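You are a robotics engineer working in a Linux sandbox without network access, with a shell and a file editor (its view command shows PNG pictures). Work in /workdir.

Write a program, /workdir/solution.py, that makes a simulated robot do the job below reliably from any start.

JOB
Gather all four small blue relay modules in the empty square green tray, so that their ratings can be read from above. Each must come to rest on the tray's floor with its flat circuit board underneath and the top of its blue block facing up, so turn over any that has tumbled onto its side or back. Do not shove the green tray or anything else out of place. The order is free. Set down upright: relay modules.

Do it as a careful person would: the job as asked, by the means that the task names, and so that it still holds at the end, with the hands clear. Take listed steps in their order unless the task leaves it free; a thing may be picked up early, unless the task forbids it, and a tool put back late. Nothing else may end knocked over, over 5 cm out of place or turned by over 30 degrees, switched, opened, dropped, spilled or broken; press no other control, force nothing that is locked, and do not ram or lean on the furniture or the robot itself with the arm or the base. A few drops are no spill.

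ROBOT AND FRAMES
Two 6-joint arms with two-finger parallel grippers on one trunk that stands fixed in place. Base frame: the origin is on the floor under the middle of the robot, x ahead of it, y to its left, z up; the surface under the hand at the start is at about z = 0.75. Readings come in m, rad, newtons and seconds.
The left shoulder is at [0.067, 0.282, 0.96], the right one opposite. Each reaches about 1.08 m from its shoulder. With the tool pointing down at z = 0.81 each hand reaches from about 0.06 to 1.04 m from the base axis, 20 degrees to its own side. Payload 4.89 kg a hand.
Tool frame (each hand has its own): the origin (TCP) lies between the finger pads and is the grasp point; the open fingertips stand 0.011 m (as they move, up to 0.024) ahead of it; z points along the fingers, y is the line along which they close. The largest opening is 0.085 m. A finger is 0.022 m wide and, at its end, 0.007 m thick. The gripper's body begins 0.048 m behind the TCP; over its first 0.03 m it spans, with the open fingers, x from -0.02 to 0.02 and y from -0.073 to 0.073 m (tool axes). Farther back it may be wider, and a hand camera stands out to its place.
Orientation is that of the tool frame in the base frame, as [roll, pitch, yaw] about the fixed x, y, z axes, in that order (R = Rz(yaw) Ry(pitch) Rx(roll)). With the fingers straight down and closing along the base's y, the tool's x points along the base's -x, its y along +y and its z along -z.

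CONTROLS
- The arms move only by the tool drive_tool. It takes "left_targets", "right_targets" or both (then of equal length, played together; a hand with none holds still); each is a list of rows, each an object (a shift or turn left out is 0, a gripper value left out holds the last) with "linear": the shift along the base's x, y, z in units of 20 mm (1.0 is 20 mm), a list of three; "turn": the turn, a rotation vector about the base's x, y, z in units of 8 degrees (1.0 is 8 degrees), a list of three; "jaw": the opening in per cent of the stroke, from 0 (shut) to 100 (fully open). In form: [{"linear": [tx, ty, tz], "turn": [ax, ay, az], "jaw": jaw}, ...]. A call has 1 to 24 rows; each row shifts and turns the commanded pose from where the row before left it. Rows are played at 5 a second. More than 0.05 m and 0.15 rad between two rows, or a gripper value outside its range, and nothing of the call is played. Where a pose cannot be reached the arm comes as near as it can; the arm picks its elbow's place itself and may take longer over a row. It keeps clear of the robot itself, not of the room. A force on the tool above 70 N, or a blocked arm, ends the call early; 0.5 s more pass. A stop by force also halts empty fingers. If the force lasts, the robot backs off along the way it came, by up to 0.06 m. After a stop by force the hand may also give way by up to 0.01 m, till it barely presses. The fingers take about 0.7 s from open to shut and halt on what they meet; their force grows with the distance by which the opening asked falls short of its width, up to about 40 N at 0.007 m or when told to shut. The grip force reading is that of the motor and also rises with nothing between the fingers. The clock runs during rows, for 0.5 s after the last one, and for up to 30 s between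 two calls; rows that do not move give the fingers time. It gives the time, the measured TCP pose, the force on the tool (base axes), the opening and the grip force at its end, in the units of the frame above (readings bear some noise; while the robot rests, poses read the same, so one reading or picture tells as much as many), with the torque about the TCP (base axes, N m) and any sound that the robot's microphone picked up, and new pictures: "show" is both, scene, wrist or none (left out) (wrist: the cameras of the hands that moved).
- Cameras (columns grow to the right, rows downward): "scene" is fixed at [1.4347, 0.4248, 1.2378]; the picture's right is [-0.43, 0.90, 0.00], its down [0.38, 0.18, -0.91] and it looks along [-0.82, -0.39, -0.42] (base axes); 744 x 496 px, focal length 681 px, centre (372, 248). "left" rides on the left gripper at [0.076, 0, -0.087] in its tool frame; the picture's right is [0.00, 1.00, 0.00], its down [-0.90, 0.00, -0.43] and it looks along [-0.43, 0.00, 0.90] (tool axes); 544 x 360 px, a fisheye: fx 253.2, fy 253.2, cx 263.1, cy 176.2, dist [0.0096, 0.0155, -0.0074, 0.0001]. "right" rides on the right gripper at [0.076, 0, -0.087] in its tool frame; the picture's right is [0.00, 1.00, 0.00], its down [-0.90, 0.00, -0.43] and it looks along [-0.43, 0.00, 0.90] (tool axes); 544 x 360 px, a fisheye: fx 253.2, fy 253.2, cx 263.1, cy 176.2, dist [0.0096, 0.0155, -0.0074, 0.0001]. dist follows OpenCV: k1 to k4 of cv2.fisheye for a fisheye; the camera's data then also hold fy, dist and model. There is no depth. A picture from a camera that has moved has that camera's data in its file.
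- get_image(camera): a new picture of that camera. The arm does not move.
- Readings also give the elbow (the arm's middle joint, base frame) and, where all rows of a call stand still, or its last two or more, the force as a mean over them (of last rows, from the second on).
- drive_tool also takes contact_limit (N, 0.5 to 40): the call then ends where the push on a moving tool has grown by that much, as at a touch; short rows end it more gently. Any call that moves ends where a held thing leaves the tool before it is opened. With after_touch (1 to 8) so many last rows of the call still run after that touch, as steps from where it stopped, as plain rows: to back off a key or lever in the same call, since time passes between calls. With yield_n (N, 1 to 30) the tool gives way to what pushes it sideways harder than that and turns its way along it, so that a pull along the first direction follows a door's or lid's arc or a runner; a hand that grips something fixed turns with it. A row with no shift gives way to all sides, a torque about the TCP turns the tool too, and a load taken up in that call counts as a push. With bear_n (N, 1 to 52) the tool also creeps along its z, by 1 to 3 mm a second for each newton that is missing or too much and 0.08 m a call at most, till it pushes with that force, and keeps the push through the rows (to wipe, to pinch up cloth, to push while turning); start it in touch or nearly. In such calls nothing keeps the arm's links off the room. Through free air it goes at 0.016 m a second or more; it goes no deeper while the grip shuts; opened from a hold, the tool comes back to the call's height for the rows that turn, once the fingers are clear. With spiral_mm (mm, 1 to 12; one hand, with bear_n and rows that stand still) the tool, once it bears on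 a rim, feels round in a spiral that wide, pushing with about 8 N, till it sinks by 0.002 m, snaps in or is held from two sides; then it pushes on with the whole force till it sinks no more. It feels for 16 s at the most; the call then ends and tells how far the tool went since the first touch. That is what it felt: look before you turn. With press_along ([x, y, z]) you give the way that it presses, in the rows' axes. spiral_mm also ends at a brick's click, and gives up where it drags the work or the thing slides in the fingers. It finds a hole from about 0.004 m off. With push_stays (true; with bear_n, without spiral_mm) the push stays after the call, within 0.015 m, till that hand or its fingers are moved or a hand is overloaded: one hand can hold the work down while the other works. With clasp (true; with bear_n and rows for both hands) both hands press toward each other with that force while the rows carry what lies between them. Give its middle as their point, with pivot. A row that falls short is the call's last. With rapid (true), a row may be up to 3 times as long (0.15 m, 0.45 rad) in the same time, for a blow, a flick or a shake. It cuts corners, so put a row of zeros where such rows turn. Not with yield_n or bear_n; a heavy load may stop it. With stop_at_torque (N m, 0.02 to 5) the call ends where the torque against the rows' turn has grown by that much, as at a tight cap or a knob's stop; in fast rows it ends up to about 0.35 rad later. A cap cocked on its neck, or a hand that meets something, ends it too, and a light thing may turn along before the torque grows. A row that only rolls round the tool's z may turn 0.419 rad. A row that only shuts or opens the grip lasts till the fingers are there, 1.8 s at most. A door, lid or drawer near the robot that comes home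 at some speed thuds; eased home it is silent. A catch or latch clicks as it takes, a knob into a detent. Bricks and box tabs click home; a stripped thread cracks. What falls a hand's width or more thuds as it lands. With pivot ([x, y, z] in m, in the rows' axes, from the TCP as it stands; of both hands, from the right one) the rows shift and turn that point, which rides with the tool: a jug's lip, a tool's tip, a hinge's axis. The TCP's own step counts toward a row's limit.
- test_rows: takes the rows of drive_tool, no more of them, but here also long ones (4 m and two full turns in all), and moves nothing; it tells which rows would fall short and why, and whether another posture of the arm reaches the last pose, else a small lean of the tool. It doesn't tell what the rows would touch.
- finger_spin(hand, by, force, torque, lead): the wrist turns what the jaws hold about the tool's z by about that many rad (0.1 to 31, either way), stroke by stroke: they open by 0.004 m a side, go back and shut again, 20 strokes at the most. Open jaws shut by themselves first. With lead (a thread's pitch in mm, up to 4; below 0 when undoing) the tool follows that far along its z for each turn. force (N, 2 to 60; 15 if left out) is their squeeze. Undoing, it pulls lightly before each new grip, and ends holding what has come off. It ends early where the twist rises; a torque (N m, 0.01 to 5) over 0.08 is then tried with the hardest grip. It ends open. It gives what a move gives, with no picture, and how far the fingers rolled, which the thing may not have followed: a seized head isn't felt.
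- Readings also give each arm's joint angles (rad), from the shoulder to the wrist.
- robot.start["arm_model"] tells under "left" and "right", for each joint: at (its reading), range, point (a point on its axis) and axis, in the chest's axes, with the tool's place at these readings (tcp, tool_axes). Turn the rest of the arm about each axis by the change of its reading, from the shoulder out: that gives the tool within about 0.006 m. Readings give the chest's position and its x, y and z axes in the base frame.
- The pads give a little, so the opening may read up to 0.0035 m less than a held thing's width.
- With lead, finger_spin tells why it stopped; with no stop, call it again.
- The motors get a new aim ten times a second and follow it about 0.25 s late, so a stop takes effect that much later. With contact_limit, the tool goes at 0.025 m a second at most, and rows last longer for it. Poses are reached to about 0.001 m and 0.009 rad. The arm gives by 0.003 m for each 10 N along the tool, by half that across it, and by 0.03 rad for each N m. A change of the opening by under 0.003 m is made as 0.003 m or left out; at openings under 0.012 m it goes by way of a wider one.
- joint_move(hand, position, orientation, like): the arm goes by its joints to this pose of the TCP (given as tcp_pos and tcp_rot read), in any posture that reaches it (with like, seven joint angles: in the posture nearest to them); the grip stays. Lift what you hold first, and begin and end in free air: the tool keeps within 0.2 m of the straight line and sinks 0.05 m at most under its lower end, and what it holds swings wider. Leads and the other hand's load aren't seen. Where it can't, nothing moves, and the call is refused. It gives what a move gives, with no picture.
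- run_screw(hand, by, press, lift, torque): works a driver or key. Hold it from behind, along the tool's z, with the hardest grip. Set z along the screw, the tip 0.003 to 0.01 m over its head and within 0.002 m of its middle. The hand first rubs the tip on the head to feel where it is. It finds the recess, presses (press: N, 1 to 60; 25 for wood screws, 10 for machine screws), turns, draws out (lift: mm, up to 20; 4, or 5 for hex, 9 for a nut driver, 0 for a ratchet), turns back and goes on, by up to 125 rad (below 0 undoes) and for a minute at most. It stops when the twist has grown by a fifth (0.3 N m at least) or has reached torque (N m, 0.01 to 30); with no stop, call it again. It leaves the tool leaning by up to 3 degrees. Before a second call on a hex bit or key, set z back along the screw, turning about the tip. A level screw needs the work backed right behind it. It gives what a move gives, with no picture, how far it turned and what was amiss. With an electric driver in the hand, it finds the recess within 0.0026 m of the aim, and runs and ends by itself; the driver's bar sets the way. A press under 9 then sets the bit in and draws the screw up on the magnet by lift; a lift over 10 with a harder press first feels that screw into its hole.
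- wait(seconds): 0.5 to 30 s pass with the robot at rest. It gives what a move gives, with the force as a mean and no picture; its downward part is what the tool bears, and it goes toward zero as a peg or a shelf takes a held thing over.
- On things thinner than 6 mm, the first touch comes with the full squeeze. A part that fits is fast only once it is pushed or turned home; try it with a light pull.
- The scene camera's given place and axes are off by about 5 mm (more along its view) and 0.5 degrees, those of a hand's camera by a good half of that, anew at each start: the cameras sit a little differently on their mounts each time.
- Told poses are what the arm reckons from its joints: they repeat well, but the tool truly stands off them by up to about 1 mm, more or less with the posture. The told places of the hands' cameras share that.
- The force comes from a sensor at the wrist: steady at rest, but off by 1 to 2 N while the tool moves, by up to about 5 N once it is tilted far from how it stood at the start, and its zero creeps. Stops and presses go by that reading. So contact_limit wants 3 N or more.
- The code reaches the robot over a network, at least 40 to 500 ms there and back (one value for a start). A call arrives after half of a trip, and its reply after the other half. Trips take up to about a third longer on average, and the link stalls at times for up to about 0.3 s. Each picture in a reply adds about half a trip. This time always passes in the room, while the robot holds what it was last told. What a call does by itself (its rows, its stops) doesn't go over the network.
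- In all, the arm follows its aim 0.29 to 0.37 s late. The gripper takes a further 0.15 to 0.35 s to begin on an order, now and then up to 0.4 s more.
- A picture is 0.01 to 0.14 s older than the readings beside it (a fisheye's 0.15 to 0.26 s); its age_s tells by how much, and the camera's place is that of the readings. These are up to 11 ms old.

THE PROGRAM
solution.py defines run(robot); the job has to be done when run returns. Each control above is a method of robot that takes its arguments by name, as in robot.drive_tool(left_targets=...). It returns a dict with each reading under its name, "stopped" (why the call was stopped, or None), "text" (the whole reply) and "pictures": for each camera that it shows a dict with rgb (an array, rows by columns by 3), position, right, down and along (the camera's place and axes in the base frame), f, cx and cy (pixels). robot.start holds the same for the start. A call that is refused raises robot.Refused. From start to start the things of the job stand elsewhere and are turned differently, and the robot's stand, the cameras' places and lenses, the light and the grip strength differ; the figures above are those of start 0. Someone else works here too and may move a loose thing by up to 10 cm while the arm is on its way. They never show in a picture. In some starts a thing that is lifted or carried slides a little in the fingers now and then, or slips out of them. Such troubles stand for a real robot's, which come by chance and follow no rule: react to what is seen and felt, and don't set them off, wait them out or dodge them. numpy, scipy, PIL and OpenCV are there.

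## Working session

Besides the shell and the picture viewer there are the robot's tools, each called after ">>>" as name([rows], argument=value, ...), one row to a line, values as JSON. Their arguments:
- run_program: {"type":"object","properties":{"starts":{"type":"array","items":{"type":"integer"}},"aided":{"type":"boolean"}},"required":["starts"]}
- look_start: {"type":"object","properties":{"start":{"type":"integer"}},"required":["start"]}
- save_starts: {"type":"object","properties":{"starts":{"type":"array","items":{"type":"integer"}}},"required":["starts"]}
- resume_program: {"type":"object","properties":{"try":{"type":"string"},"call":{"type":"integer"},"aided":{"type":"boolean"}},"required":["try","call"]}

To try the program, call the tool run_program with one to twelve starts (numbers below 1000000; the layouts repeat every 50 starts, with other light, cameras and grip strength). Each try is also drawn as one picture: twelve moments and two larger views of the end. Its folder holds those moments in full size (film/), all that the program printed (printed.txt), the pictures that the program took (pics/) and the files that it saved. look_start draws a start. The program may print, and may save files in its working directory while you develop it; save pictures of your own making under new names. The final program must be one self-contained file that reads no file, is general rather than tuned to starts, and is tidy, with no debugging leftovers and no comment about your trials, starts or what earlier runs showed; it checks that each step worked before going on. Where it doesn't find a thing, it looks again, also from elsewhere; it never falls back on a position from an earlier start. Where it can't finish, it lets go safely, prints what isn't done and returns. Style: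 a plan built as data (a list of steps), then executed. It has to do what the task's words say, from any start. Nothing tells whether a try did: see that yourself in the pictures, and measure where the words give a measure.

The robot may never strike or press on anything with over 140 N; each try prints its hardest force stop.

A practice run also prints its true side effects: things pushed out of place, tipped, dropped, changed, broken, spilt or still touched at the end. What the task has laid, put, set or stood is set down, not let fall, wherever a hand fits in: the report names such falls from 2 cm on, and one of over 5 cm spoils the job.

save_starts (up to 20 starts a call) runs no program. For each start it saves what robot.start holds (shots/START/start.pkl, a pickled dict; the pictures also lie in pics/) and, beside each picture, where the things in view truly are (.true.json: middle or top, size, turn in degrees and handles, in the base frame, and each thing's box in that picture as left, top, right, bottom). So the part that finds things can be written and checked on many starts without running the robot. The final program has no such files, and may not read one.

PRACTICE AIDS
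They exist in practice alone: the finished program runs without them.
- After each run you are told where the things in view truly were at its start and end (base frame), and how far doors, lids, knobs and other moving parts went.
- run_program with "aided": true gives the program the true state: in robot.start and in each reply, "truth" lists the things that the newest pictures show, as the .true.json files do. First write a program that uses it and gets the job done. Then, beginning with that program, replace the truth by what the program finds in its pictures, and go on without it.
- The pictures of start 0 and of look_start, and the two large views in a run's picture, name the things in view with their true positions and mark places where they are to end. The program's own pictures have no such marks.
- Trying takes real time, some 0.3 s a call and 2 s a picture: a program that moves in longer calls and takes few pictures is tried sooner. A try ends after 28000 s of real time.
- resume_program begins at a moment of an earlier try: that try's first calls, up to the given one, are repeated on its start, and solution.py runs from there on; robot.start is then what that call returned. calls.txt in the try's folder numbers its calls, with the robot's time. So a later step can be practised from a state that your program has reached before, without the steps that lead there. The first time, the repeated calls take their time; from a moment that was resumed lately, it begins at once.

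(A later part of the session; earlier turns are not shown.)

```bash
cd /workdir; cat src/h_job.py
```

```text
# ---------------------------------------------------------------------------- plans

MODULE_COUNT = 4
MAX_PLANS, MAX_SURVEYS = 100, 6
HOVER = 28 * MM
TOUCH_N, DRAG_N = 4.0, 2.0
SURVEY_HEIGHT, LOOK_HEIGHT = TABLE + 0.23, TABLE + 0.14
OTHER_HAND = dict(zip(HANDS, HANDS[::-1]))


def inspecting(hand, place):
    """Like every plan, a list of steps: each is the name of a method of Job, and its arguments."""
    return [("park", OTHER_HAND[hand]),
            ("inspect", hand, place)]


def picking(hand, module, grip):
    return [("park", OTHER_HAND[hand]),
            ("travel", hand, (module @ grip.tool).shifted(HOVER * Z), grip.opening),
            ("centre_over_module", hand, module, grip),
            ("lower", hand),
            ("close", hand, module, grip),
            ("draw_out", hand),
            ("lift", hand)]


def placing(hand, goal):
    return [("park", OTHER_HAND[hand]),
            ("carry", hand, goal),
            ("centre_over_goal", hand, goal),
            ("set_down", hand),
            ("release", hand),
            ("lift", hand),
            ("inspect", hand, goal.p)]


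def sliding(hand, module, press, goal):
    return [("park", OTHER_HAND[hand]),
            ("travel", hand, (module @ press.tool).shifted(HOVER * Z), 30 * MM),
            ("centre_over_module", hand, module, press),
            ("open", hand, 0),
            ("touch", hand),
            ("drag", hand, goal.p - module.p),
            ("lift", hand),
            ("inspect", hand, goal.p)]


def finishing(loaded_hands):
    letting_go = [(action, hand) for hand in loaded_hands for action in ("sink", "release", "lift")]
    return letting_go + [("park", hand) for hand in HANDS]


def pulled_into_reach(hand, tools):
    """The poses, shifted toward the shoulder together until the arm reaches them all."""
    inward = unit((SHOULDERS[hand] - tools[0].p) * (1, 1, 0))
    while max(posture_at(hand, tool).stretch for tool in tools) > UPPER_ARM + FOREARM - 10 * MM:
        tools = [tool.shifted(5 * MM * inward) for tool in tools]
    return tools


def survey_stops(facing):
    """Poses for both hands that zigzag along three lanes, the cameras looking inward (1) or outward (-1)."""
    stops = []
    for lane, y in enumerate((0.2, 0.02, -0.16)):
        for k, x in enumerate(np.linspace(0.44, 0.86, 7)[::(-1) ** lane]):
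            tools = [Pose(np.array([x, y + 0.27 * side + 0.025 * (-1) ** k, SURVEY_HEIGHT]),
                          turn(Z, -side * facing * np.pi / 2) @ POINTING_DOWN) for side in (1, -1)]
            stops.append({hand: pulled_into_reach(hand, [tool])[0] for hand, tool in zip(HANDS, tools)})
    return stops


def raised_to(tool, height):
    return tool.shifted(max(height - tool.p[2], 0) * Z)


# ---------------------------------------------------------------------------- what is known

class Bench:
    """What has been seen and learnt of the things on the table."""

    def __init__(self):
        self.tray = self.first_tray = None
        self.modules = []  # the poses of those that aren't held
        self.inspected = []  # the poses that come from a close look
        self.placed = []  # the poses in which a module was set down
        self.decoys = []  # places where a close look showed no module
        self.blocked = []  # tool poses on the way to which the hand met something
        self.obstacles = np.zeros((0, 3))
        self.bare = np.zeros(MAP_SIZE[::-1], bool)

    def others(self, module):
        return [other for other in self.modules if other is not module]

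    def map_from(self, views, anew):
        """Map all that stands on the table, other than the tray and the modules."""
        tops = [TopView(view) for view in views]
        if anew:
            self.obstacles, self.bare = np.zeros((0, 3)), bare_table(tops)
        self.obstacles = np.vstack([self.obstacles, stereo_points(tops)])
        for module in self.modules:
            self.obstacles = self.obstacles[~within(module, MODULE, (8 if anew else 4.5) * MM, self.obstacles)]
        if self.tray:
            self.obstacles = self.obstacles[~within(self.tray, TRAY * (1, 1, 3), 8 * MM, self.obstacles)]

    def heights(self, without=None):
        walls = self.tray(TRAY_WALLS) if self.tray else []
        return HeightMap(self.obstacles, [*boxes_of(self.others(without)), *walls])

    def update_tray(self, tray):
        """Keep the slots as they were; at first they point to the farther shoulder. Tells if the tray moved."""
        far = max(SHOULDERS.values(), key=lambda shoulder: norm(shoulder - tray.p))
        old, way = self.tray, self.tray.R[:, 1] if self.tray else tray.p - far
        R = max((turn(Z, k * np.pi / 2) @ tray.R for k in range(4)), key=lambda R: R[:, 1] @ way)
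        tray = Pose(tray.p, R)
        moved = old is not None and not old.near(tray, 14 * MM, 5)
        if moved:
            self.modules = [tray @ old.inverse() @ pose if self.in_tray(pose.p) else pose for pose in self.modules]
        self.tray, self.first_tray = tray, self.first_tray or tray
        return moved

    def revise(self, views, place, count):
        """Replace what was known of the modules around a place by what close views show, up to that count in all."""
        def close_by(module):
            return norm((module.p - place)[:2]) < 0.045 or self.in_tray(place) and self.in_tray(module.p)

        hints = [module.p for module in self.modules if close_by(module)]
        self.modules = [module for module in self.modules if not close_by(module)]
        found = find_modules(views, self.modules, count - len(self.modules), self.tray, self.decoys, hints)
        for module, match in found.items():
            if not close_by(module):
                self.modules.append(module)
            elif match > GOOD_MATCH or self.in_tray(module.p):
                self.modules.append(module)
                self.inspected.append(module)
        self.decoys += [hint for hint in hints if all(norm(hint - module.p) > 0.025 for module in self.modules)]

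    def in_tray(self, point):
        return over_tray(self.tray, point)

    def seated(self, module):
        """Whether a module stands upright on the tray's floor."""
        local = self.tray.inverse() @ module
        return (tilt(local.R) < 8 and underside(local) < TRAY_FLOOR + 4 * MM
                and abs(local(MODULE_CORNERS)[:, :2]).max() < TRAY_INSIDE + 3 * MM)

    def as_placed(self, module):
        return any(module.near(pose, 8 * MM, 20) for pose in self.placed)

    def settled(self, module):
        """Whether a module is seated where it leaves room for the others."""
        local = self.tray.inverse() @ module
        in_slot = norm((local.p - SLOTS)[:, :2]).min() < 5 * MM and abs(local.R[1, 1]) > 0.98
        return self.seated(module) and (in_slot or self.as_placed(module))

    def goals(self, heights, place, work=np.inf):
        """Where a module can go from a place. Ways to lie on the table that leave that much work get ever dearer."""
        on_table = [Goal(cost + 2 * len(self.placed) * (work_left(pose.R) >= work), pose)
                    for cost, pose in table_goals(heights, self.bare, [place, self.tray.p])]
        return sorted(tray_goals(heights, self.tray) + on_table, key=lambda goal: goal.cost)

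    def best_step(self, modules, to_table=False):
        """The move or slide of one of these modules that gains the most, with its cost less that gain."""
        moves, tray_stays = [], self.tray.near(self.first_tray, 20 * MM, 12)  # a slide can take the tray along
        for module in modules:
            heights, stray, work = self.heights(without=module), self.in_tray(module.p), work_left(module.R)
            goals = self.goals(heights, module.p, work if self.as_placed(module) and not stray else np.inf)
            goals = [goal for goal in goals if not (to_table and self.in_tray(goal.pose.p))]
            for search in (best_move, best_slide) if stray and tray_stays else (best_move,):
                move = search(heights, module, goals, self.blocked)
                moves += [move._replace(cost=move.cost - work - 6 * stray)] if move else []
        return min(moves, key=lambda move: move.cost, default=None)

    def next_move(self):
        """A module that has tumbled in the tray comes first; if it is hemmed in, a neighbour has to make room."""
        tumbled = [module for module in self.modules if self.in_tray(module.p) and not self.seated(module)]
        move = self.best_step(tumbled or itertools.filterfalse(self.settled, self.modules))
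        if tumbled and (move is None or move.cost > 14):
            gaps = {module: norm(module.p - tumbled[0].p) for module in filter(self.seated, self.modules)}
            neighbours = [module for module, gap in gaps.items() if gap < 1.3 * min(gaps.values())]
            return self.best_step(neighbours, to_table=True) or move
        return move


# ---------------------------------------------------------------------------- doing the job

class Job:
    """Makes one plan after another from what is known, and executes their steps."""

    def __init__(self, robot):
        self.arms, self.bench = Arms(robot), Bench()
        self.mounts = {}  # each camera's offset from its told place
        self.held = {}  # for a loaded hand, the module's pose in its tool frame
        self.doubts = []  # a hand and a place that it should look at
        self.surveys, self.tray_lost = 0, True

    def missing(self):
        return MODULE_COUNT - len(self.bench.modules) - len(self.held)

    def gathered(self):
        bench = self.bench
        return 0 if self.tray_lost else sum(bench.seated(m) and m in bench.inspected for m in bench.modules)

    def next_plan(self):
        """The steps to take next; none if the job is done or nothing more can be done."""
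        bench = self.bench
        if self.doubts:
            return inspecting(*self.doubts.pop())
        if (self.tray_lost or self.missing()) and self.surveys < MAX_SURVEYS:
            return [("survey",)]
        if self.tray_lost or self.gathered() == MODULE_COUNT:
            return []
        for hand, held in self.held.items():
            heights, opening = bench.heights(), self.arms.opening(hand) + RELEASE_GAP
            goals = bench.goals(heights, self.arms.tool(hand).p)
            goal = best_goal(heights, hand, held, opening, goals, bench.blocked)
            return placing(hand, goal.pose) if goal else []
        for module in bench.modules:
            if bench.in_tray(module.p) and module not in bench.inspected:
                return inspecting(min(HANDS, key=lambda hand: norm(SHOULDERS[hand] - module.p)), module.p)
        move = bench.next_move()
        if move is None:
            return []
        if move.module not in bench.inspected:
            return inspecting(move.hand, move.module.p)
        if move.grip.width == 0:
            return sliding(move.hand, move.module, move.grip, move.goal)
        return picking(move.hand, move.module, move.grip) + placing(move.hand, move.goal)

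    def execute(self, plan):
        """Take the steps in turn, until one of them doesn't work out."""
        for action, *arguments in plan:
            try:
                getattr(self, action)(*arguments)
            except Setback as setback:
                print(f"{action}: {setback}")
                return

    # Looking

    def view(self, hand):
        return self.mounted(self.arms.look(hand)[0])

    def mounted(self, view):
        view.mount(self.mounts[view.hand], self.held[view.hand](1.3 * MODULE) if view.hand in self.held else ())
        return view

    def survey(self):
        """Sweep both cameras over the table and map it anew, from other angles than the last time."""
        arms, bench, views = self.arms, self.bench, []
        self.surveys += 1
        for hand in HANDS:
            self.go(hand, raised_to(arms.aims[hand], SURVEY_HEIGHT))
            self.open(hand, WIDE_OPEN)
        for stop in survey_stops(facing=1 if self.surveys % 2 else -1):
            arms.follow({hand: line(hand, arms.aims[hand], tool) for hand, tool in stop.items()})
            views += arms.look(*HANDS)
        self.mounts = self.mounts or {hand: mount_offset([v for v in views if v.hand == hand]) for hand in HANDS}
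        views = [self.mounted(view) for view in views]
        bench.modules = [module for module in bench.modules if bench.in_tray(module.p)]
        self.locate_tray(views)
        bench.modules += find_modules(views, bench.modules, self.missing(), bench.tray, bench.decoys)
        bench.map_from(views, anew=True)

    def locate_tray(self, views):
        tray = find_tray(views)
        self.tray_lost = tray is None
        return tray is not None and not self.bench.update_tray(tray)

    def look_around(self, hand, place):
        """Four close views of a place, from as low as the things around it allow."""
        aim, heights = self.arms.aims[hand], self.bench.heights()
        roll = np.copysign(np.pi / 2, posture_at(hand, aim).roll(aim.R))
        over = Posture(hand, np.r_[place[:2], LOOK_HEIGHT], -Z).tool(roll)
        square = np.array([[20, 55, 0], [20, -55, 0], [-60, -55, 0], [-60, 55, 0]]) * MM
        stops = pulled_into_reach(hand, [Pose(corner, over.R) for corner in over(square)])
        round_trip = [tool for a, b in zip(stops, stops[1:] + stops[:1]) for tool in line(hand, a, b)]
        height = max(self.clear_height(heights, hand, tool, WIDE_OPEN) for tool in round_trip) + 0.01
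        stops = pulled_into_reach(hand, [raised_to(stop, height) for stop in stops])
        self.travel(hand, stops[0], WIDE_OPEN)
        views = []
        for stop in stops:
            self.go(hand, stop)
            views.append(self.view(hand))
        return views

    def inspect(self, hand, place):
        """Look closely at a place, and believe what shows there."""
        bench = self.bench
        at_tray = bench.in_tray(place)
        place = bench.tray.p if at_tray else place
        views = self.look_around(hand, place)
        if at_tray and not self.locate_tray(views):
            raise Setback("the tray is no longer where it was")
        bench.revise(views, place, MODULE_COUNT - len(self.held))
        bench.map_from(views, anew=False)

    # Moving

    def clear_height(self, heights, hand, tool, opening):
        """The lowest height of the TCP at which the arm and its load keep well clear of everything."""
        points = arm_points(hand, tool, self.arms.opening(hand)) + arm_points(hand, tool, opening)
        if hand in self.held:
            points.append((tool @ self.held[hand])(MODULE_POINTS))
        return tool.p[2] + heights.rise_to_clear(np.vstack(points))

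    def follow(self, hand, path, **options):
        """Lead a hand along a path; only a move with a contact limit may end early."""
        if all(self.arms.aims[hand].near(tool, 0.3 * MM, 0.3) for tool in path):
            return
        stopped = self.arms.follow({hand: path}, **options)
        if hand not in self.held and "held thing" in (stopped or ""):  # a loss that the robot noticed late
            stopped = self.arms.follow({hand: path}, **options)
        if hand in self.held and stopped:
            self.arms.set_jaw(hand, 0)
        if hand in self.held and self.arms.opening(hand) < 8 * MM:
            self.doubts.append((hand, (self.arms.tool(hand) @ self.held.pop(hand)).p))
            raise Setback("the module slipped out of the fingers")
        if stopped and not options:
            raise Setback(stopped)

    def go(self, hand, goal, step=0.04, **options):
        self.follow(hand, line(hand, self.arms.aims[hand], goal, step), **options)

    def feel_to(self, hand, goal, step):
        """Go to a pose, stopping at a touch. Returns how far above it the hand ends."""
        self.go(hand, goal, step, contact_limit=TOUCH_N)
        return self.arms.aims[hand].p[2] - goal.p[2]

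    def back_off(self, hand, goal, reason):
        self.bench.blocked.append(goal)
        self.doubts.append((hand, goal.p))
        self.lift(hand)
        raise Setback(reason)

    def open(self, hand, opening):
        if hand not in self.held and abs(self.arms.opening(hand) - opening) > 1.5 * MM:
            self.arms.set_jaw(hand, opening)

    def travel(self, hand, goal, opening):
        """Go up, across and down to a pose, feeling the way down where room is scarce. A load is carried low."""
        heights, start = self.bench.heights(), self.arms.aims[hand]
        step, climb, spare = (0.02, 0.02, 0.005) if hand in self.held else (0.04, 0, 0.03)
        path = [start, *line(hand, start, goal, step)]
        clear = np.array([self.clear_height(heights, hand, tool, opening) for tool in path])
        path = [raised_to(tool, spare + (clear - climb * abs(np.arange(len(path)) - row)).max())
                for row, tool in enumerate(path)]
        self.go(hand, path[0])
        self.open(hand, opening)
        self.follow(hand, path[1:])
        self.go(hand, raised_to(goal, clear[-1]))
        if self.feel_to(hand, goal, 4 * MM) > 5 * MM:
            self.back_off(hand, goal.shifted(-HOVER * Z), "the hand met something on its way down")

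    def park(self, hand):
        place = SHOULDERS[hand] * (1, 1.4, 1) + (0.32, 0, 0.06)
        if norm(self.arms.aims[hand].p - place) > 0.02:
            self.travel(hand, Posture(hand, place, -Z).tool(0), WIDE_OPEN)

    def lift(self, hand):
        self.go(hand, self.arms.aims[hand].shifted(HOVER * Z), 8 * MM)

    # Picking

    def centre_over_module(self, hand, module, grip):
        patches = module_patches([self.view(hand)], module.p, self.bench.others(module), self.bench.tray)
        seen, match = track(patches, MODULE, module)
        if match < POOR_MATCH or not seen.near(module, 10 * MM, 8):
            self.back_off(hand, module @ grip.tool, "the module doesn't show where it was")
        self.go(hand, (seen @ grip.tool).shifted(HOVER * Z))

    def lower(self, hand):
        goal = self.arms.aims[hand].shifted(-HOVER * Z)
        if self.feel_to(hand, goal, 2.5 * MM) > 2.5 * MM:
            self.back_off(hand, goal, "the fingers met something before they were around the module")

    def close(self, hand, module, grip):
        self.arms.set_jaw(hand, 0)
        if not 0.7 * grip.width < self.arms.opening(hand) < grip.width + 3.5 * MM:
            self.open(hand, grip.opening)
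            self.back_off(hand, module @ grip.tool, "the fingers didn't close to the module's width")
        self.bench.modules.remove(module)
        self.held[hand] = grip.tool.inverse()

    def draw_out(self, hand):
        aim = self.arms.aims[hand]
        shift = way_out(self.bench.heights(), hand, aim, self.held[hand], self.arms.opening(hand))
        self.feel_to(hand, aim.shifted(shift), 3 * MM)

    # Sliding

    def touch(self, hand):
        """Lower the shut fingers until they meet the module's top, at about the height at which it was seen."""
        goal = self.arms.aims[hand].shifted(-HOVER * Z)
        self.bench.blocked.append(goal)  # should the module not follow, another way will be tried
        if not MM < self.feel_to(hand, goal.shifted(-8 * MM * Z), 1.5 * MM) < 14 * MM:
            self.back_off(hand, goal, "the fingertips didn't meet the module's top")

    def drag(self, hand, shift):
        """Twist to and fro on the way: a module that is kept slipping doesn't take the light tray along."""
        start, shares = self.arms.aims[hand], np.arange(1, 17) / 16
        twists = np.c_[np.outer(shares, STROKE * unit(shift)), np.outer(0.21 * np.sin(4 * np.pi * shares), Z)]
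        for _ in range(round(norm(shift) / STROKE)):
            self.follow(hand, [self.arms.aims[hand].nudged(twist) for twist in twists], bear_n=DRAG_N)
            if self.arms.aims[hand].p[2] < start.p[2] - 3 * MM:
                self.back_off(hand, start, "the fingertips sank past the module's top")

    # Placing

    def carry(self, hand, goal):
        self.travel(hand, (goal @ self.held[hand].inverse()).shifted(HOVER * Z), self.arms.opening(hand))

    def centre_over_goal(self, hand, goal):
        bench = self.bench
        if bench.in_tray(goal.p):
            seen, match = track(tray_patches([self.view(hand)], bench.tray.p), TRAY, bench.tray)
            if match < GOOD_MATCH or not seen.near(bench.tray, 14 * MM, 5):
                self.back_off(hand, goal @ self.held[hand].inverse(), "the tray doesn't show where it was")
            goal = seen @ bench.tray.inverse() @ goal
        self.go(hand, (goal @ self.held[hand].inverse()).shifted(HOVER * Z))

    def set_down(self, hand):
        """Lower the module until it touches, which it must not do too early."""
        goal = self.arms.aims[hand].shifted(-HOVER * Z)
        if self.feel_to(hand, goal.shifted(-7 * MM * Z), 1.5 * MM) > 18 * MM:
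            self.back_off(hand, goal, "the module met something above its place")

    def sink(self, hand):
        """Lower the load onto whatever lies under it."""
        aim = self.arms.aims[hand]
        self.feel_to(hand, aim.shifted((TABLE - aim.p[2]) * Z), 3 * MM)

    def release(self, hand):
        pose = self.arms.tool(hand) @ self.held.pop(hand)
        self.open(hand, self.arms.opening(hand) + RELEASE_GAP)
        self.bench.modules.append(pose)
        self.bench.placed.append(pose)


def run(robot):
    job = Job(robot)
    for _ in range(MAX_PLANS):
        plan = job.next_plan()
        if not plan:
            break
        job.execute(plan)
    job.execute(finishing(job.held))
    left = MODULE_COUNT - job.gathered()
    if job.tray_lost:
        print("Not done: the green tray wasn't found.")
    elif left:
        print(f"Not done: {left} of the relay modules aren't upright in the tray; {job.missing()} weren't found.")
    else:
        print("All four relay modules stand upright in the tray.")
```

```bash
cd /workdir; cat src/a_shapes.py src/f_arms.py; ls dev runs | head -150
```

```text
"""Gather the four relay modules upright in the green tray.

The hand cameras survey the bench: box models fitted to the pictures give the poses of the tray
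and the modules, and stereo matching gives a height map of everything else. Each move of a module
is planned as a list of steps against that map and the arms' reach, executed, and checked by
looking again. A tumbled module is turned on a free patch of the table, a quarter turn at a time;
one that lies too near the tray's wall to be gripped is first slid clear with the fingertips.
"""
import copy
import itertools
from collections import namedtuple
from dataclasses import dataclass
from functools import lru_cache

import cv2
import numpy as np
from scipy import fft
from scipy.spatial import cKDTree
from scipy.spatial.transform import Rotation

# ---------------------------------------------------------------------------- poses and shapes

MM = 0.001
TABLE = 0.75
HANDS = ("left", "right")
X, Y, Z = np.eye(3)
POINTING_DOWN = np.diag([-1.0, 1.0, -1.0])


def turn(axis, angle=1.0):
    return cv2.Rodrigues(np.asarray(axis, float) * angle)[0]


def turn_between(start, end):
    return Rotation.from_matrix(end @ start.T).as_rotvec()


def norm(v):
    return np.linalg.norm(v, axis=-1)


def unit(v):
    return v / (norm(v)[..., None] + 1e-12)


@dataclass(eq=False)
class Pose:
    """A frame: its origin p and its axes, the columns of R."""
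    p: np.ndarray
    R: np.ndarray

    def __matmul__(self, other):
        return Pose(self.p + self.R @ other.p, self.R @ other.R)

    def __call__(self, points):
        return points @ self.R.T + self.p

    def inverse(self):
        return Pose(-self.R.T @ self.p, self.R.T)

    def shifted(self, shift):
        return Pose(self.p + shift, self.R)

    def nudged(self, twist):
        return Pose(self.p + twist[:3], turn(twist[3:]) @ self.R)

    def near(self, other, metres, degrees):
        return (norm(self.p - other.p) < metres
                and norm(turn_between(self.R, other.R)) < np.radians(degrees))


def box(x, y, z):
    """The eight corners of a box whose spans are given in millimetres."""
    return np.array(list(itertools.product(sorted(x), sorted(y), sorted(z)))) * MM


def surface_points(boxes, spacing):
    points = []
    for corners in boxes:
        edges = corners[[4, 2, 1]] - corners[0]
        shares = np.array(list(itertools.product(*[np.linspace(0, 1, int(n) + 2) for n in norm(edges) / spacing])))
        points.append(corners[0] + shares[(shares % 1 == 0).any(axis=1)] @ edges)
    return np.vstack(points)


FACES = np.array([[0, 1, 3, 2], [4, 6, 7, 5], [0, 4, 5, 1], [2, 3, 7, 6], [0, 2, 6, 4], [1, 5, 7, 3]])

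# A module's frame: x across, y from the terminal to the pin header, z from the board to the label.
BOARD = box((-8.5, 8.5), (-19.5, 19.5), (-7.7, -6.3))
TERMINAL = box((-7.4, 7.4), (-17.9, -10.6), (-6.3, 2.2))
BLOCK = box((-7.5, 7.5), (-6.4, 12.4), (-6.3, 8.3))
HEADER = box((-5.6, 2.6), (15.4, 17.9), (-6.3, -4.0))
SOLDER_PINS = box((-8.5, 8.5), (-19.5, 19.5), (-8.7, -7.7))
MODULE = np.array([BOARD, TERMINAL, BLOCK, HEADER])
MODULE_CORNERS = np.vstack([*MODULE, SOLDER_PINS])

# The tray's frame lies in the middle of its underside.
TRAY = np.array([box((-50, 50), (-50, 50), (0, 20))])
TRAY_WALLS = np.array([box((47, 50), (-50, 50), (0, 20)) @ turn(Z, k * np.pi / 2) for k in range(4)])
TRAY_FLOOR, TRAY_INSIDE = 2 * MM, 47 * MM


def fingertip(opening):
    """How far the fingertips stand ahead of the TCP; they swing forward as they close."""
    return np.sqrt(0.0571 ** 2 - (opening / 2 - 0.0049) ** 2) - 0.0328


def link(half_width, start, end, radius):
    """A flat link of the gripper between two joints (y, z), in millimetres."""
    dy, dz = np.subtract(end, start)
    shape = box((-half_width, half_width), (-radius, np.hypot(dy, dz) + radius), (-radius, radius))
    return Pose(np.r_[0, start] * MM, turn(X, np.arctan2(dz, dy)))(shape)


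def pad_boxes(opening):
    """The outermost part of both fingers, in the tool frame."""
    w, t = opening / 2 / MM, fingertip(opening) / MM
    return np.array([shape for s in (-1, 1) for shape in (
        box((-11, 11), (s * w, s * (w + 7)), (t - 38, t)),
        box((-8, 8), (s * (w + 7), s * (w + 13)), (t - 45, t - 5)))])


def finger_boxes(opening):
    """Both fingers with their links, and the palm, in the tool frame."""
    w, t = opening / 2 / MM, fingertip(opening) / MM
    knuckle_y, knuckle_z = np.interp(w, (0, 25, 43), (55, 62, 65)), np.interp(w, (0, 43), (-63, -87))
    boxes = [*pad_boxes(opening), box((-20, 20), (-40, 40), (-100, -64))]
    for s in (-1, 1):
        boxes += [link(19.5, (s * (w + 8), t - 45), (s * 13, -77), 5.5),
                  link(13.5, (s * (w + 8), t - 45), (s * (w + 25), t - 53), 5.5),
                  link(13.5, (s * (w + 25), t - 53), (s * knuckle_y, knuckle_z), 5.5)]
    return boxes


HAND_FITTINGS = [box((62, 94), (-13, 13), (-114, -80)), box((36, 70), (-6, 6), (-118, -98)),
                 box((-58, -30), (-18, 18), (-118, -75))]


# ---------------------------------------------------------------------------- arms

SHOULDERS = {"left": np.array([0.06, 0.42, 0.96]), "right": np.array([0.06, -0.42, 0.96])}
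UPPER_ARM, FOREARM, WRIST_OFFSET, WRIST_LINK, TOOL_LENGTH = 0.425, 0.392, 0.134, 0.1, 0.242
WIDE_OPEN = 0.085


class Setback(Exception):
    """A step didn't work out, so the rest of its plan is void."""


class Posture:
    """How an arm stands with its TCP at a point and its fingers along a direction."""

    def __init__(self, hand, point, along):
        self.shoulder, self.point, self.along = SHOULDERS[hand], point, along
        wrist = point - TOOL_LENGTH * along
        way, offset = wrist - self.shoulder, -np.sign(self.shoulder[1]) * WRIST_OFFSET
        heading = np.arctan2(way[1], way[0]) - np.arcsin(offset / max(norm(way[:2]), WRIST_OFFSET))
        self.hinge = np.array([-np.sin(heading), np.cos(heading), 0])
        self.inward = unit(np.cross(self.hinge, along))
        self.wrist_joints = np.cumsum([wrist, WRIST_LINK * self.inward, -offset * self.hinge], axis=0)
        self.stretch = norm(self.wrist_joints[-1] - self.shoulder)

    def reaches(self):
        return 0.2 < self.stretch < UPPER_ARM + FOREARM - 6 * MM

    def elbow(self):
        cosine = (UPPER_ARM ** 2 + self.stretch ** 2 - FOREARM ** 2) / (2 * UPPER_ARM * self.stretch)
        raised = turn(self.hinge, -np.arccos(min(cosine, 1)))
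        return self.shoulder + UPPER_ARM * raised @ unit(self.wrist_joints[-1] - self.shoulder)

    def roll(self, R):
        """The angle of the last joint, which can't turn past half a turn either way."""
        return np.arctan2(np.cross(self.inward, R[:, 0]) @ self.along, self.inward @ R[:, 0])

    def tool(self, roll):
        x = turn(self.along, roll) @ self.inward
        return Pose(self.point, np.column_stack([x, np.cross(self.along, x), self.along]))


def posture_at(hand, tool):
    return Posture(hand, tool.p, tool.R[:, 2])


def line(hand, start, end, step=0.04):
    """Poses along a straight line; the hand turns the way round that its last joint allows."""
    ends = np.array([np.r_[tool.p, tool.R[:, 2], posture_at(hand, tool).roll(tool.R)] for tool in (start, end)])
    for count in range(int(norm(end.p - start.p) / step) + 1, 200):
        poses = [Posture(hand, state[:3], unit(state[3:6])).tool(state[6]) for state in np.linspace(*ends, count + 1)]
        if all(one.near(other, 0.05, 8) for one, other in zip(poses, poses[1:])):
            return poses[1:]
    raise Setback(f"the {hand} wrist can't turn that way")


class Arms:
    """Drives the arms along lists of poses and keeps their latest readings."""

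    def __init__(self, robot):
        self.robot, self.reply = robot, robot.start
        self.aims = {hand: self.tool(hand) for hand in HANDS}

    def tool(self, hand):
        return Pose(np.array(self.reply[f"{hand}_tcp_pos"], float),
                    Rotation.from_euler("xyz", self.reply[f"{hand}_tcp_rot"]).as_matrix())

    def opening(self, hand):
        return float(np.clip(self.reply[f"{hand}_gripper_width"], 0, WIDE_OPEN))

    def call(self, **arguments):
        try:
            self.reply = self.robot.drive_tool(**arguments)
        except self.robot.Refused as refusal:
            raise Setback(f"a move was refused: {refusal}") from refusal

    def follow(self, paths, **options):
        """Lead each hand through its poses. Returns why it was stopped on the way, if it was."""
        length = max(len(path) for path in paths.values())
        for first in range(0, length, 24):
            targets, ends = {}, {}
            for hand, path in paths.items():
                poses = [self.aims[hand], *(path + path[-1:] * length)[first:min(first + 24, length)]]
                ends[hand] = poses[-1]
                targets[f"{hand}_targets"] = [{"linear": ((after.p - before.p) / 0.02).tolist(),
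                                               "turn": (np.degrees(turn_between(before.R, after.R)) / 8).tolist()}
                                              for before, after in zip(poses, poses[1:])]
            self.call(**targets, **options)
            for hand, end in ends.items():
                # Rows add to the robot's own aim, which is told nowhere: keep the copy near the readings.
                tool = self.tool(hand)
                lag = np.r_[end.p - tool.p, turn_between(tool.R, end.R)]
                arrived = not self.reply["stopped"] and tool.near(end, 5 * MM, 3)
                self.aims[hand] = tool.nudged(0.6 * lag) if arrived else tool
            if self.reply["stopped"]:
                break
        return self.reply["stopped"]

    def set_jaw(self, hand, opening):
        self.call(**{f"{hand}_targets": [{"jaw": float(np.clip(100 * opening / WIDE_OPEN, 0, 100))}]})

    def look(self, *hands):
        """A view from each of these hands, once the arms have come to rest."""
        self.reply = self.robot.wait(seconds=0.5)
        return [View(self.robot.get_image(camera=hand)["pictures"][hand], hand, self.tool(hand), self.opening(hand))
                for hand in hands]
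dev:
build.sh
calls.py
data.py
desc.py
drop.py
e.py
e1.py
e10.py
e11.py
e12.py
e13.py
e2.py
e3.py
e4.py
e5.py
e6.py
e7.py
e8.py
e9.py
ends.py
env.py
hard.txt
mkset.py
mounts.pkl
moved.py
o1
o2
pile.py
rec.py
s_drag.py
set
src_v10
src_v11
src_v8
src_v9
sub.py
t1.py
t10.py
t11.py
t12.py
t13.py
t14.py
t15.py
t16.py
t17.py
t18.py
t19.py
t2.py
t20.py
t21.py
t22.py
t23.py
t24.py
t25.py
t26.py
t27.py
t28.py
t29.py
t3.py
t30.py
t31.py
t32.py
t33.out
t33.pkl
t33.py
t34.py
t35.py
t36.pkl
t36.py
t37.py
t38.py
t39.py
t4.py
t40.py
t41.py
t42.py
t43.py
t44.py
t45.py
t46.py
t47.py
t48.py
t49.py
t5.py
t50.py
t51.py
t5b.py
t6.py
t7.py
t8.py
t9.py
trace.py
traym.py
xlib.py

runs:
002_start0
003_start0
004_start1
004_start14
004_start15
004_start16
004_start4
004_start9
005_start51
005_start53
005_start58
005_start64
005_start65
006_start110
006_start15
006_start51
006_start59
006_start64
006_start66
007_start0
007_start15
007_start51
007_start64
008_start0
008_start15
008_start51
008_start59
008_start64
008_start66
011_start103
011_start111
011_start113
013_start102
013_start159
013_start160
013_start161
013_start166
014_start111
014_start2
014_start66
014_start7
015_start111
016_start111
016_start12
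016_start5
016_start66
017_start111
018_start5
019_start203
019_start204
019_start206
019_start208
019_start210
```

```bash
cd /workdir; cat dev/build.sh dev/env.py dev/sub.py dev/calls.py dev/trace.py dev/rec.py dev/desc.py dev/drop.py 2>/dev/null; cat src/d_stereo.py
```

```text
#!/bin/bash
cd /workdir; cat src/[a-y]_*.py > solution.py; for f in "$@"; do cat dev/$f.py >> solution.py; done; python -m py_compile solution.py; rm -rf __pycache__
import glob,sys,time
for _f in sorted(glob.glob('/workdir/src/[a-y]_*.py')): exec(compile(open(_f).read(),_f,'exec'))
from data import *
np.set_printoptions(precision=4,suppress=True,linewidth=170)
def mkview(p,hand,rd):
    tool=Pose(np.array(rd[hand+'_tcp_pos']),Rotation.from_euler('xyz',rd[hand+'_tcp_rot']).as_matrix())
    return View(p,hand,tool,rd[hand+'_gripper_width'])
def views(s):
    P,tr=load(s); V=[]
    for p in P:
        v=mkview(p,p['hand'],p['reading']); v.tag=p['tag']; V.append(v)
    return V,tr
def oldviews(run):
    V=[]
    for r in pickle.load(open(f'/workdir/runs/{run}/log.pkl','rb')):
        if r['cam']!='scene':
            v=mkview(r['pictures'][r['cam']],r['cam'],r['last']); v.tag=r['tag']; v.truth=r['truth']; V.append(v)
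    return V
def tpose(t):
    R=turn(Z,np.radians(t['yaw']))
    if t['tilt']>45: R=turn(Z,np.radians(t['yaw']+180))@turn(Y,np.radians(-t['tilt']))
    return Pose(np.array(t['centre']),R)
def wire(im,proj,boxes,k,off=(0,0),col=(255,255,0),cam=None):
    for b in boxes:
        uv=(proj(b)-off+0.5)*k-0.5
        for f in FACES:
            if cam is not None and (b[f].mean(0)-b.mean(0))@(cam-b[f].mean(0))<0: continue
            cv2.polylines(im,[(uv[f]*16).round().astype(np.int32)],True,col,1,cv2.LINE_AA,4)
def crop(v,c,r=40,k=4,pose=None,boxes=None):
    u=v.project(np.array(c)).round().astype(int)-r
    im=np.pad(v.rgb*np.where(v.visible,1,0.6)[...,None],((300,300),(300,300),(0,0)))[u[1]+300:u[1]+300+2*r,u[0]+300:u[0]+300+2*r].astype(np.uint8)
    im=cv2.resize(im,None,fx=k,fy=k,interpolation=cv2.INTER_CUBIC)
    if pose is not None: wire(im,v.project,pose(MODULE if boxes is None else boxes),k,u,cam=v.camera.p)
    return im
def cviews(s):
    V,tr=views(s)
    for h in HANDS:
        off=mount_offset([v for v in V if v.hand==h and v.tag=='survey'])
        for v in V:
            if v.hand==h: v.mount(off)
    return V,tr
def hmap(P,lo=(0.2,-0.6),hi=(1.25,0.6),cell=0.002):
    H=np.full((int((hi[0]-lo[0])/cell),int((hi[1]-lo[1])/cell)),-1.)
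    ij=((P[:,:2]-lo)/cell).astype(int); ok=(ij>=0).all(1)&(ij<H.shape).all(1)
    np.maximum.at(H,tuple(ij[ok].T),P[ok,2]-TABLE)
    return hcol(H)
def hcol(H):
    im=cv2.applyColorMap((np.sqrt(np.clip(H/0.18,0,1))*255).astype(np.uint8),cv2.COLORMAP_TURBO)[...,::-1].copy()
    im[H<0.004]=(190,190,190); im[H<-0.5]=255
    return im
def rlog(run): return pickle.load(open(glob.glob(f'/workdir/runs/{run}')[-1]+'/log.pkl','rb'))
def rviews(run,nsurvey=42):
    V=[];tr={}
    for i,(n,k,r) in enumerate(rlog(run)):
        if 'left_tcp_pos' in r: last=r
        for t in r.get('truth') or []: tr[(t['name'],tuple(t.get('centre',t.get('top'))))]=t
        if n=='get_image':
            v=mkview(r['pictures'][k['camera']],k['camera'],last); v.call=i; v.truth=r.get('truth'); V.append(v)
    for h in HANDS:
        off=mount_offset([v for v in V[:nsurvey] if v.hand==h])
        for v in V:
            if v.hand==h: v.mount(off)
    return V,list(tr.values())
exec(open('/workdir/dev/desc.py').read())
__all__=[n for n in dir() if not n.startswith('__')]
def looks(V):
    out=[];i=42
    while i+3<len(V):
        W=V[i:i+4]
        if all(v.hand==W[0].hand for v in W) and all(b.call-a.call==3 for a,b in zip(W,W[1:])): out.append(W); i+=4
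        else: i+=1
    return out
def tmods(W):
    return list({tuple(t['centre']):t for v in W for t in v.truth if t['name']=='relay module'}.values())
__all__=[n for n in dir() if not n.startswith('__')]
def world(run,call):
    o,b,ms,t=pickle.load(open(f'/workdir/runs/{run}/world{call}.pkl','rb'))
    B=Bench(); B.obstacles=o.astype(float); B.bare=np.unpackbits(b).reshape(MAP_SIZE[::-1])>0; B.modules=[Pose(*m) for m in ms]; B.tray=Pose(*t); return B
def wcalls(run): return sorted(int(f.split('world')[-1][:-4]) for f in glob.glob(f'/workdir/runs/{run}/world*.pkl'))
__all__=[n for n in dir() if not n.startswith('__')]
def case(name):
    o,T,tray=pickle.load(open(f'/workdir/dev/set/{name}.pkl','rb')); W=[]
    for d in o:
        l=d['lens']; p,R=d['told']
        v=View(dict(rgb=d['rgb'],f=l[0],fy=l[1],cx=l[2],cy=l[3],dist=l[4:],position=p,right=R[:,0],down=R[:,1],along=R[:,2]),d['hand'],Pose(*d['tool']),d['opening']); v.mount(d['off']); W.append(v)
    return W,T,tray and Pose(np.r_[tray['centre'][:2],TABLE],turn(Z,np.radians(tray['yaw'])))
def cases(survey=False): return [f.split('/')[-1][:-4] for f in sorted(glob.glob('/workdir/dev/set/*.pkl')) if f.endswith('_000.pkl')==survey]
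def spot(W): return np.mean([v.tool.p for v in W],0)+0.02*W[0].tool.R[:,0]
__all__=[n for n in dir() if not n.startswith('__')]
def sub(f,a,b):
    f='/workdir/src/'+f
    import glob
    f=glob.glob(f+'*')[0]
    s=open(f).read(); assert s.count(a)==1,(f,a,s.count(a)); open(f,'w').write(s.replace(a,b))
from env import *
def show(run,a,b):
    L=rlog(run)
    for i in range(a,b+1):
        n,k,r=L[i]
        if n=='wait': continue
        s='%d %s '%(i,n[:5])
        hs=[h for h in HANDS if h+'_targets' in k]
        for h in hs:
            rows=k[h+'_targets']
            s+='%s n%d lin %s rot %s jaw %s %s'%(h,len(rows),(sum(np.array(x.get('linear',[0,0,0])) for x in rows)*20).round(0),(sum(np.array(x.get('turn',[0,0,0])) for x in rows)*8).round(0),rows[0].get('jaw'),k.get('contact_limit',''))
            s+=' -> t %.1f %s w %.1f gf %.1f F %s %s'%(r['time_s'],r[h+'_tcp_pos'],r[h+'_gripper_width']*1000,r[h+'_gripper_force'],r[h+'_contact_force'],r['stopped'] or '')
            s+=' '.join(l for l in r['text'].split('\n') if 'sound' in l or 'heard' in l)
        if n=='get_image': s+=str([(t['centre'],t['yaw'],t['tilt']) for t in r.get('truth') or [] if t['name']=='relay module'])
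        print(s)
if __name__=='__main__':
    for r in sys.argv[2:]: show(sys.argv[1],*map(int,r.split('-'))); print()

# ---- development trace
def _L(s): _LOG.append('%4d %5.0f %s'%(len(_R.log)-1,_R.t,s))
def _truth(pose):
    for n,k,r in _R.log[::-1]:
        if r.get('truth'):
            ts=[t for t in r['truth'] if t['name']=='relay module']
            if not ts: return ''
            t=min(ts,key=lambda t:norm(pose.p-t['centre']))
            return ' err %s yaw %.0f tilt %.0f'%(((pose.p-t['centre'])*1000).round(1),t['yaw'],t['tilt'])
    return ''
def _wrap(name,fmt):
    f=globals()[name]
    def g(*a,**k):
        r=f(*a,**k); _L('   '+name+' '+fmt(r,*a,**k)); return r
    globals()[name]=g
_wrap('module_at',lambda r,*a:'none' if r[0] is None else '%s m %.2f'%(_p(r[0]),r[1])+_truth(r[0]))
_wrap('track',lambda r,v,sh,p,*a:'%s d %s %.1fdeg m %.2f'%('tray' if sh is TRAY else 'mod',((r[0].p-p.p)*1000).round(1),np.degrees(norm(turn_between(p.R,r[0].R))),r[1])+(' '+_p(r[0]) if sh is TRAY else _truth(r[0])))
_wrap('mount_offset',lambda r,*a:str((r*1000).round(1)))
_nm=Bench.next_move
def _nm2(s):
    m=_nm(s); _L('MOVE '+_mv(m,s.tray)); return m
Bench.next_move=_nm2
def _step(name):
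    f=getattr(Job,name)
    def g(s,*a):
        try: f(s,*a)
        except Setback as e: _L('!! %s: %s'%(name,e)); raise
        if a: _L('%s %s tcp %s w %.1f F %s %s'%(name,a[0],s.arms.tool(a[0]).p.round(4),s.arms.opening(a[0])*1000,s.arms.reply[a[0]+'_contact_force'],'stop' if s.arms.reply['stopped'] else ''))
        if name in('survey','inspect'):
            b=s.bench
            if b.tray: _pickle.dump((b.obstacles.astype(np.float32),np.packbits(b.bare),[(m.p,m.R) for m in b.modules],(b.tray.p,b.tray.R)),open('world%d.pkl'%(len(_R.log)-1),'wb'))
    setattr(Job,name,g)
for _n in ('survey','inspect','centre_over_module','lower','close','draw_out','carry','centre_over_goal','set_down','release','touch','drag'): _step(_n)
_fd=Job.feel_to
def _fd2(s,h,g,step):
    d=s.arms.aims[h].p[2]-g.p[2]; r=_fd(s,h,g,step)
    if d>0.002: _L('   feel %.1f -> %.1f'%(d*1000,r*1000))
    return r
Job.feel_to=_fd2
_np=Job.next_plan
_LIMIT=2900
def _np2(s):
    if _R.t>_LIMIT: _L('time limit'); return []
    return _np(s)
Job.next_plan=_np2


# ---- development recorder
import pickle as _pickle, time as _time, traceback as _tb
_LOG = []
class _Rec:
    def __init__(s, r): s.r = r; s.start = r.start; s.Refused = r.Refused; s.log = [('start', {}, _plain(r.start))]; s.t = 0
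    def __getattr__(s, n):
        f = getattr(s.r, n)
        def g(**k):
            rep = f(**k); s.log.append((n, k, _plain(rep))); s.t = rep.get('time_s', s.t); return rep
        return g
def _plain(r):
    r = dict(r); r['pictures'] = {c: dict(p) for c, p in (r.get('pictures') or {}).items()}; return r
_real_run = run
def run(robot):
    global _R
    _R = _Rec(robot); t = _time.process_time()
    try: _real_run(_R)
    finally:
        _pickle.dump(_R.log, open('log.pkl', 'wb'))
        open('notes.txt', 'w').write('\n'.join(_LOG) + '\ncpu %.0f\n' % (_time.process_time() - t))
def _p(pose): return '(%.4f %.4f %.4f yawY %.1f tilt %.0f)'%(*pose.p,np.degrees(np.arctan2(-pose.R[0,1],pose.R[1,1])),tilt(pose.R))
def _mv(m,tray):
    if not m or not m.grip: return 'no move'
    g=m.grip; a=m.module@g.tool; b=m.goal@g.tool; tip=g.tool(fingertip(g.width)*Z)*1000
    gap=lambda t,mod:(t.p[2]-pad_reach(g.width,t.R[2])-underside(mod))*1000
    return '%s cost %.2f %s grip %.2f ax %d w %.1f op %.1f tip %s lean %.0f/%.0f camz %.2f gaps %.1f/%.1f str %.3f/%.3f -> %s'%(_p(m.module),m.cost,m.hand,g.cost,abs(g.tool.R[:,1]).argmax(),g.width*1000,g.opening*1000,tip.round(1),180-tilt(a.R),180-tilt(b.R),a.R[2,0],gap(a,m.module),gap(b,m.goal),posture_at(m.hand,a).stretch,posture_at(m.hand,b).stretch,_p(tray.inverse()@m.goal) if norm(m.goal.p-tray.p)<0.06 else _p(m.goal))

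# ---- development: let modules fall over the tray
_drops=[]; _cg=Job.centre_over_goal; _LIMIT=2400; MAX_SURVEYS=3
def _cg2(s,h,goal):
    b=s.bench; n=sum(b.in_tray(m.p) for m in b.modules)
    if b.in_tray(goal.p) and n>=1 and _drops.count(n)<(1 if n<3 else 2):
        _drops.append(n); rng=np.random.default_rng(int(_R.t*1000))
        tgt=[m for m in b.modules if b.in_tray(m.p)][rng.integers(n)].p
        p=np.r_[0.75*tgt[:2]+0.25*b.tray.p[:2]+rng.normal(0,0.008,2),TABLE+0.055]
        a=s.arms.aims[h]; r=posture_at(h,a).roll(a.R)
        R=turn(Z,np.sign(r)*rng.uniform(0,1.2))@(a@s.held[h]).R
        s.go(h,a.shifted(0.02*Z)); s.go(h,Pose(p,R)@s.held[h].inverse())
        s.arms.set_jaw(h,s.arms.opening(h)+0.015); _L('DROP %d'%n); s.go(h,s.arms.aims[h].shifted(0.03*Z))
        s.doubts.append((h,p)); del s.held[h]; raise Setback('test drop')
    _cg(s,h,goal)
Job.centre_over_goal=_cg2


# ---------------------------------------------------------------------------- stereo

MAP_CORNER, MAP_SIZE = np.array([0.0, -0.8]), (1400, 1600)  # one cell is a millimetre


def plane_grid(low, high, cell, height):
    xs, ys = np.meshgrid(np.arange(low[0], high[0], cell), np.arange(low[1], high[1], cell))
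    return np.dstack([xs, ys, np.full_like(xs, height)])


class TopView:
    """A view redrawn on the table's plane, ready for stereo matching."""

    CELL = 1.6 * MM

    def __init__(self, view):
        self.eye = view.camera.p
        self.height = self.eye[2] - TABLE
        middle = view.on_plane(view.lens[2], view.lens[3], TABLE)[:2]
        self.corner = middle - 1.1 * self.height
        grid = plane_grid(self.corner, middle + 1.1 * self.height, self.CELL, TABLE)
        valid = (view.sample(view.visible, grid) > 0.99).astype(np.float32)
        shade = np.log(view.sample(blurred(view.rgb, 0.6), grid) + 25) * valid[..., None]
        local_mean = blurred(shade, 2.5) / (blurred(valid, 2.5)[..., None] + 1e-6)
        self.detail = (shade - local_mean) * valid[..., None]
        levels = np.clip((blurred(shade, 0.6) - 3.2) * 100, 0, 255).astype(np.uint8)
        self.valid = ~grown(valid == 0, 3)
        contrast = cv2.morphologyEx(levels, cv2.MORPH_GRADIENT, disc(1)).max(axis=2)
        outshone = contrast < 0.35 * cv2.dilate(contrast, disc(7))  # these would take on their neighbour's height
        self.edges = (cv2.Canny(levels, 12, 24, L2gradient=True) > 0) & self.valid & ~outshone
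        self.places = grid[self.edges, :2]

    def warp_from(self, other, rise):
        """The other top view as it would show here if everything stood that far above the table."""
        mine, theirs = 1 - rise / self.height, 1 - rise / other.height
        origin = other.eye[:2] + (self.eye[:2] + (self.corner - self.eye[:2]) * mine - other.eye[:2]) / theirs
        matrix = np.c_[mine / theirs * np.eye(2), (origin - other.corner) / self.CELL]
        return cv2.warpAffine(other.detail, matrix, self.edges.shape[::-1],
                              flags=cv2.INTER_LINEAR | cv2.WARP_INVERSE_MAP)

    def edge_points(self, others):
        """This view's edges as points in space, without those that lie on the room's floor."""
        def window_sum(image):
            return cv2.GaussianBlur(cv2.transform(image, np.ones((1, 3))), (9, 9), 2.0)[self.edges]

        rises = np.r_[-TABLE + np.array([-0.06, 0, 0.06]), self.height * (1 - 1 / np.arange(0.92, 2.6, 0.022))]
        energy = window_sum(self.detail ** 2)
        matches = np.empty((len(rises), len(others), len(energy)), np.float32)
        for (i, rise), (j, other) in itertools.product(enumerate(rises), enumerate(others)):
            warped = self.warp_from(other, rise)
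            matches[i, j] = 2 * window_sum(warped * self.detail) / (window_sum(warped ** 2) + energy)
        scores = np.sort(matches, axis=1)[:, -2:].mean(axis=1)
        peak, best = scores.argmax(axis=0), scores.max(axis=0)
        away = np.abs(np.arange(len(rises))[:, None] - peak)
        rival = np.where(away > 5, scores, -1).max(axis=0)
        weights = np.exp(20 * (scores - best)) * (away <= 2)
        rise = rises @ weights / weights.sum(axis=0)
        sure = (best > 0.7) & (1 - rival > 1.4 * (1 - best) + 0.02)
        points = np.c_[self.eye[:2] + (self.places - self.eye[:2]) * (1 - rise / self.height)[:, None], TABLE + rise]
        return points[sure & (rise > 0.003)]


def stereo_points(tops):
    """Points on the edges of the things that stand on the table, as far as two views agree on them."""
    clouds = [top.edge_points(sorted(tops, key=lambda other: norm(other.eye - top.eye))[1:5]) for top in tops]
    points = np.vstack(clouds)
    support = sum(np.isfinite(cKDTree(cloud).query(points, distance_upper_bound=3 * MM)[0]) for cloud in clouds)
    points = points[(support >= 2) & (points[:, 2] > TABLE + 6 * MM)]
    return points[cKDTree(points).query_ball_point(points, 6 * MM, return_length=True) >= 10]


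def bare_table(tops):
    """A mask of the map where the table's faint grain, and nothing else, shows alike in the views."""
    sums = 0
    for top in tops:
        grain = top.detail.mean(axis=2)
        faint = top.valid & ~grown(abs(grain) > 0.08, 5)
        layers = np.dstack([grain, grain ** 2, np.ones_like(grain)]) * faint[..., None]
        placing = np.c_[top.CELL * np.eye(2), top.corner - MAP_CORNER] / MM
        sums = sums + cv2.warpAffine(layers, placing, MAP_SIZE)
    total, squares, count = np.moveaxis(sums, -1, 0)
    return (blurred(total ** 2 - squares, 12) > 0.3 * blurred((count - 1) * squares, 12)) & (count > 2.5)
```

```bash
cd /workdir; ls runs | tail -32; cat dev/s_drag.py; cat dev/traym.py dev/t50.py; sed -n 150,200p runs/027_start26/calls.txt | cut -c1-170; ls runs/027_start26; cat runs/027_start26/printed.txt | head -30
```

```text
019_start203
019_start204
019_start206
019_start208
019_start210
019_start213
020_start201
020_start209
020_start217
020_start218
020_start219
021_start200
021_start214
021_start215
021_start216
021_start251
022_start215
023_start216
024_start215
025_start215
026_start20
026_start21
026_start22
026_start23
026_start24
026_start25
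027_start26
027_start27
027_start28
027_start29
027_start30
027_start31

def run(robot):
    arms=Arms(robot); h='left'
    def tr():
        r=robot.get_image(camera='scene')
        T=[t for t in r['truth'] if 'centre' in t and (t['name']=='pin tray' or t['name']=='relay module' and norm((arms.aims[h].p-t['centre'])[:2])<0.08)]
        print('    ',[(t['name'][:5],t['centre'],t['yaw'],t['tilt']) for t in T]); return T
    T=tr(); a=arms.aims[h]
    d=unit(([t for t in T if t['name']=='pin tray'][0]['centre']-a.p)*(1,1,0))
    def wig(d,step,n):
        a=arms.aims[h]; N=round(0.012/step)
        path=[a.nudged(np.r_[d*step*k,0,0,np.radians(8)*(abs((k+6)%8-4)-2)]) for k in range(1,N+1)]
        s=arms.follow({h:path},bear_n=n); r=arms.reply
        print('t %.1f'%r['time_s'],(d*12).round(),step,n,r[h+'_tcp_pos'],r[h+'_contact_force'],s); tr()
    wig(d,0.0005,2); wig(-d,0.0005,2); wig(d,0.0005,3); wig(-d,0.001,2); wig(d,0.001,2)
from env import *
for run in sys.argv[1:]:
    last=None
    for i,(n,k,r) in enumerate(rlog(run)):
        for t in r.get('truth') or []:
            if t['name']=='pin tray' and 'centre' in t:
                cur=np.r_[t['centre'][:2],t['yaw']]
                if last is not None and (norm(cur[:2]-last[:2])>0.0015 or abs(cur[2]-last[2])>1): print(run,li,'->',i,((cur-last)*(1000,1000,1)).round(1))
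                last=cur; li=i
import sys,glob,cv2,numpy as np
d='/workdir/runs/'+sys.argv[1]; lo,hi=map(int,sys.argv[2:4])
F=sorted(((int(f.split('/')[-1].split('_')[0]),f) for f in glob.glob(d+'/pics/*.png')))
F=[(n,f) for n,f in F if lo<=n<=hi]
sel=[];i=0
while i<len(F):
    if i+3<len(F) and F[i+3][0]-F[i][0]==9: sel.append(F[i+2]); i+=4
    else: sel.append(F[i]); i+=1
ims=[]
for n,f in sel[:30]:
    im=cv2.resize(cv2.imread(f)[:300,70:470],None,fx=0.75,fy=0.75,interpolation=cv2.INTER_AREA); cv2.putText(im,f.split('/')[-1][:-4],(4,16),0,0.5,(0,0,255),2); ims.append(im)
while len(ims)%5: ims.append(ims[0]*0)
cv2.imwrite('/workdir/pics/a.png',np.vstack([np.hstack(ims[i:i+5]) for i in range(0,len(ims),5)]))
150 237.8 s get_image
151 247.5 s drive_tool
152 252.3 s drive_tool
153 253.6 s drive_tool
154 254.8 s drive_tool
155 256.2 s wait
156 256.6 s get_image
157 258.0 s drive_tool
158 261.4 s drive_tool
159 263.2 s drive_tool
160 265.3 s drive_tool
161 267.2 s drive_tool
162 270.6 s drive_tool
163 271.8 s drive_tool
164 273.1 s drive_tool
165 275.3 s drive_tool
166 277.7 s drive_tool
167 279.0 s wait
168 279.4 s get_image
169 281.2 s drive_tool
170 282.6 s wait
171 283.0 s get_image
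172 284.9 s drive_tool
173 286.2 s wait
174 286.6 s get_image
175 288.5 s drive_tool
176 289.9 s wait
177 290.3 s get_image
178 305.4 s drive_tool
179 306.7 s drive_tool
180 307.9 s drive_tool
181 310.0 s drive_tool
182 314.8 s drive_tool
183 316.2 s drive_tool
184 317.6 s wait
185 318.0 s get_image
186 319.4 s drive_tool
187 321.2 s drive_tool
188 327.1 s drive_tool
189 331.3 s drive_tool
190 335.5 s drive_tool
191 337.4 s drive_tool
192 338.7 s drive_tool
193 340.7 s drive_tool
194 343.8 s drive_tool
195 345.0 s drive_tool
196 346.4 s wait
197 346.8 s get_image
198 348.6 s drive_tool
199 349.9 s wait
200 350.2 s get_image
calls.txt
film
film.png
pics
printed.txt
solution.py
carry: the module slipped out of the fingers
drag: the fingertips sank past the module's top
drag: the fingertips sank past the module's top
drag: the fingertips sank past the module's top
drag: the fingertips sank past the module's top
carry: the module slipped out of the fingers
carry: the module slipped out of the fingers
lower: the fingers met something before they were around the module
lower: the fingers met something before they were around the module
lower: the fingers met something before they were around the module
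lower: the fingers met something before they were around the module
lower: the fingers met something before they were around the module
lower: the fingers met something before they were around the module
lower: the fingers met something before they were around the module
lower: the fingers met something before they were around the module
lower: the fingers met something before they were around the module
lower: the fingers met something before they were around the module
drag: the fingertips sank past the module's top
lower: the fingers met something before they were around the module
lower: the fingers met something before they were around the module
lower: the fingers met something before they were around the module
lower: the fingers met something before they were around the module
lower: the fingers met something before they were around the module
lower: the fingers met something before they were around the module
lower: the fingers met something before they were around the module
lower: the fingers met something before they were around the module
lower: the fingers met something before they were around the module
lower: the fingers met something before they were around the module
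lower: the fingers met something before they were around the module
lower: the fingers met something before they were around the module
```

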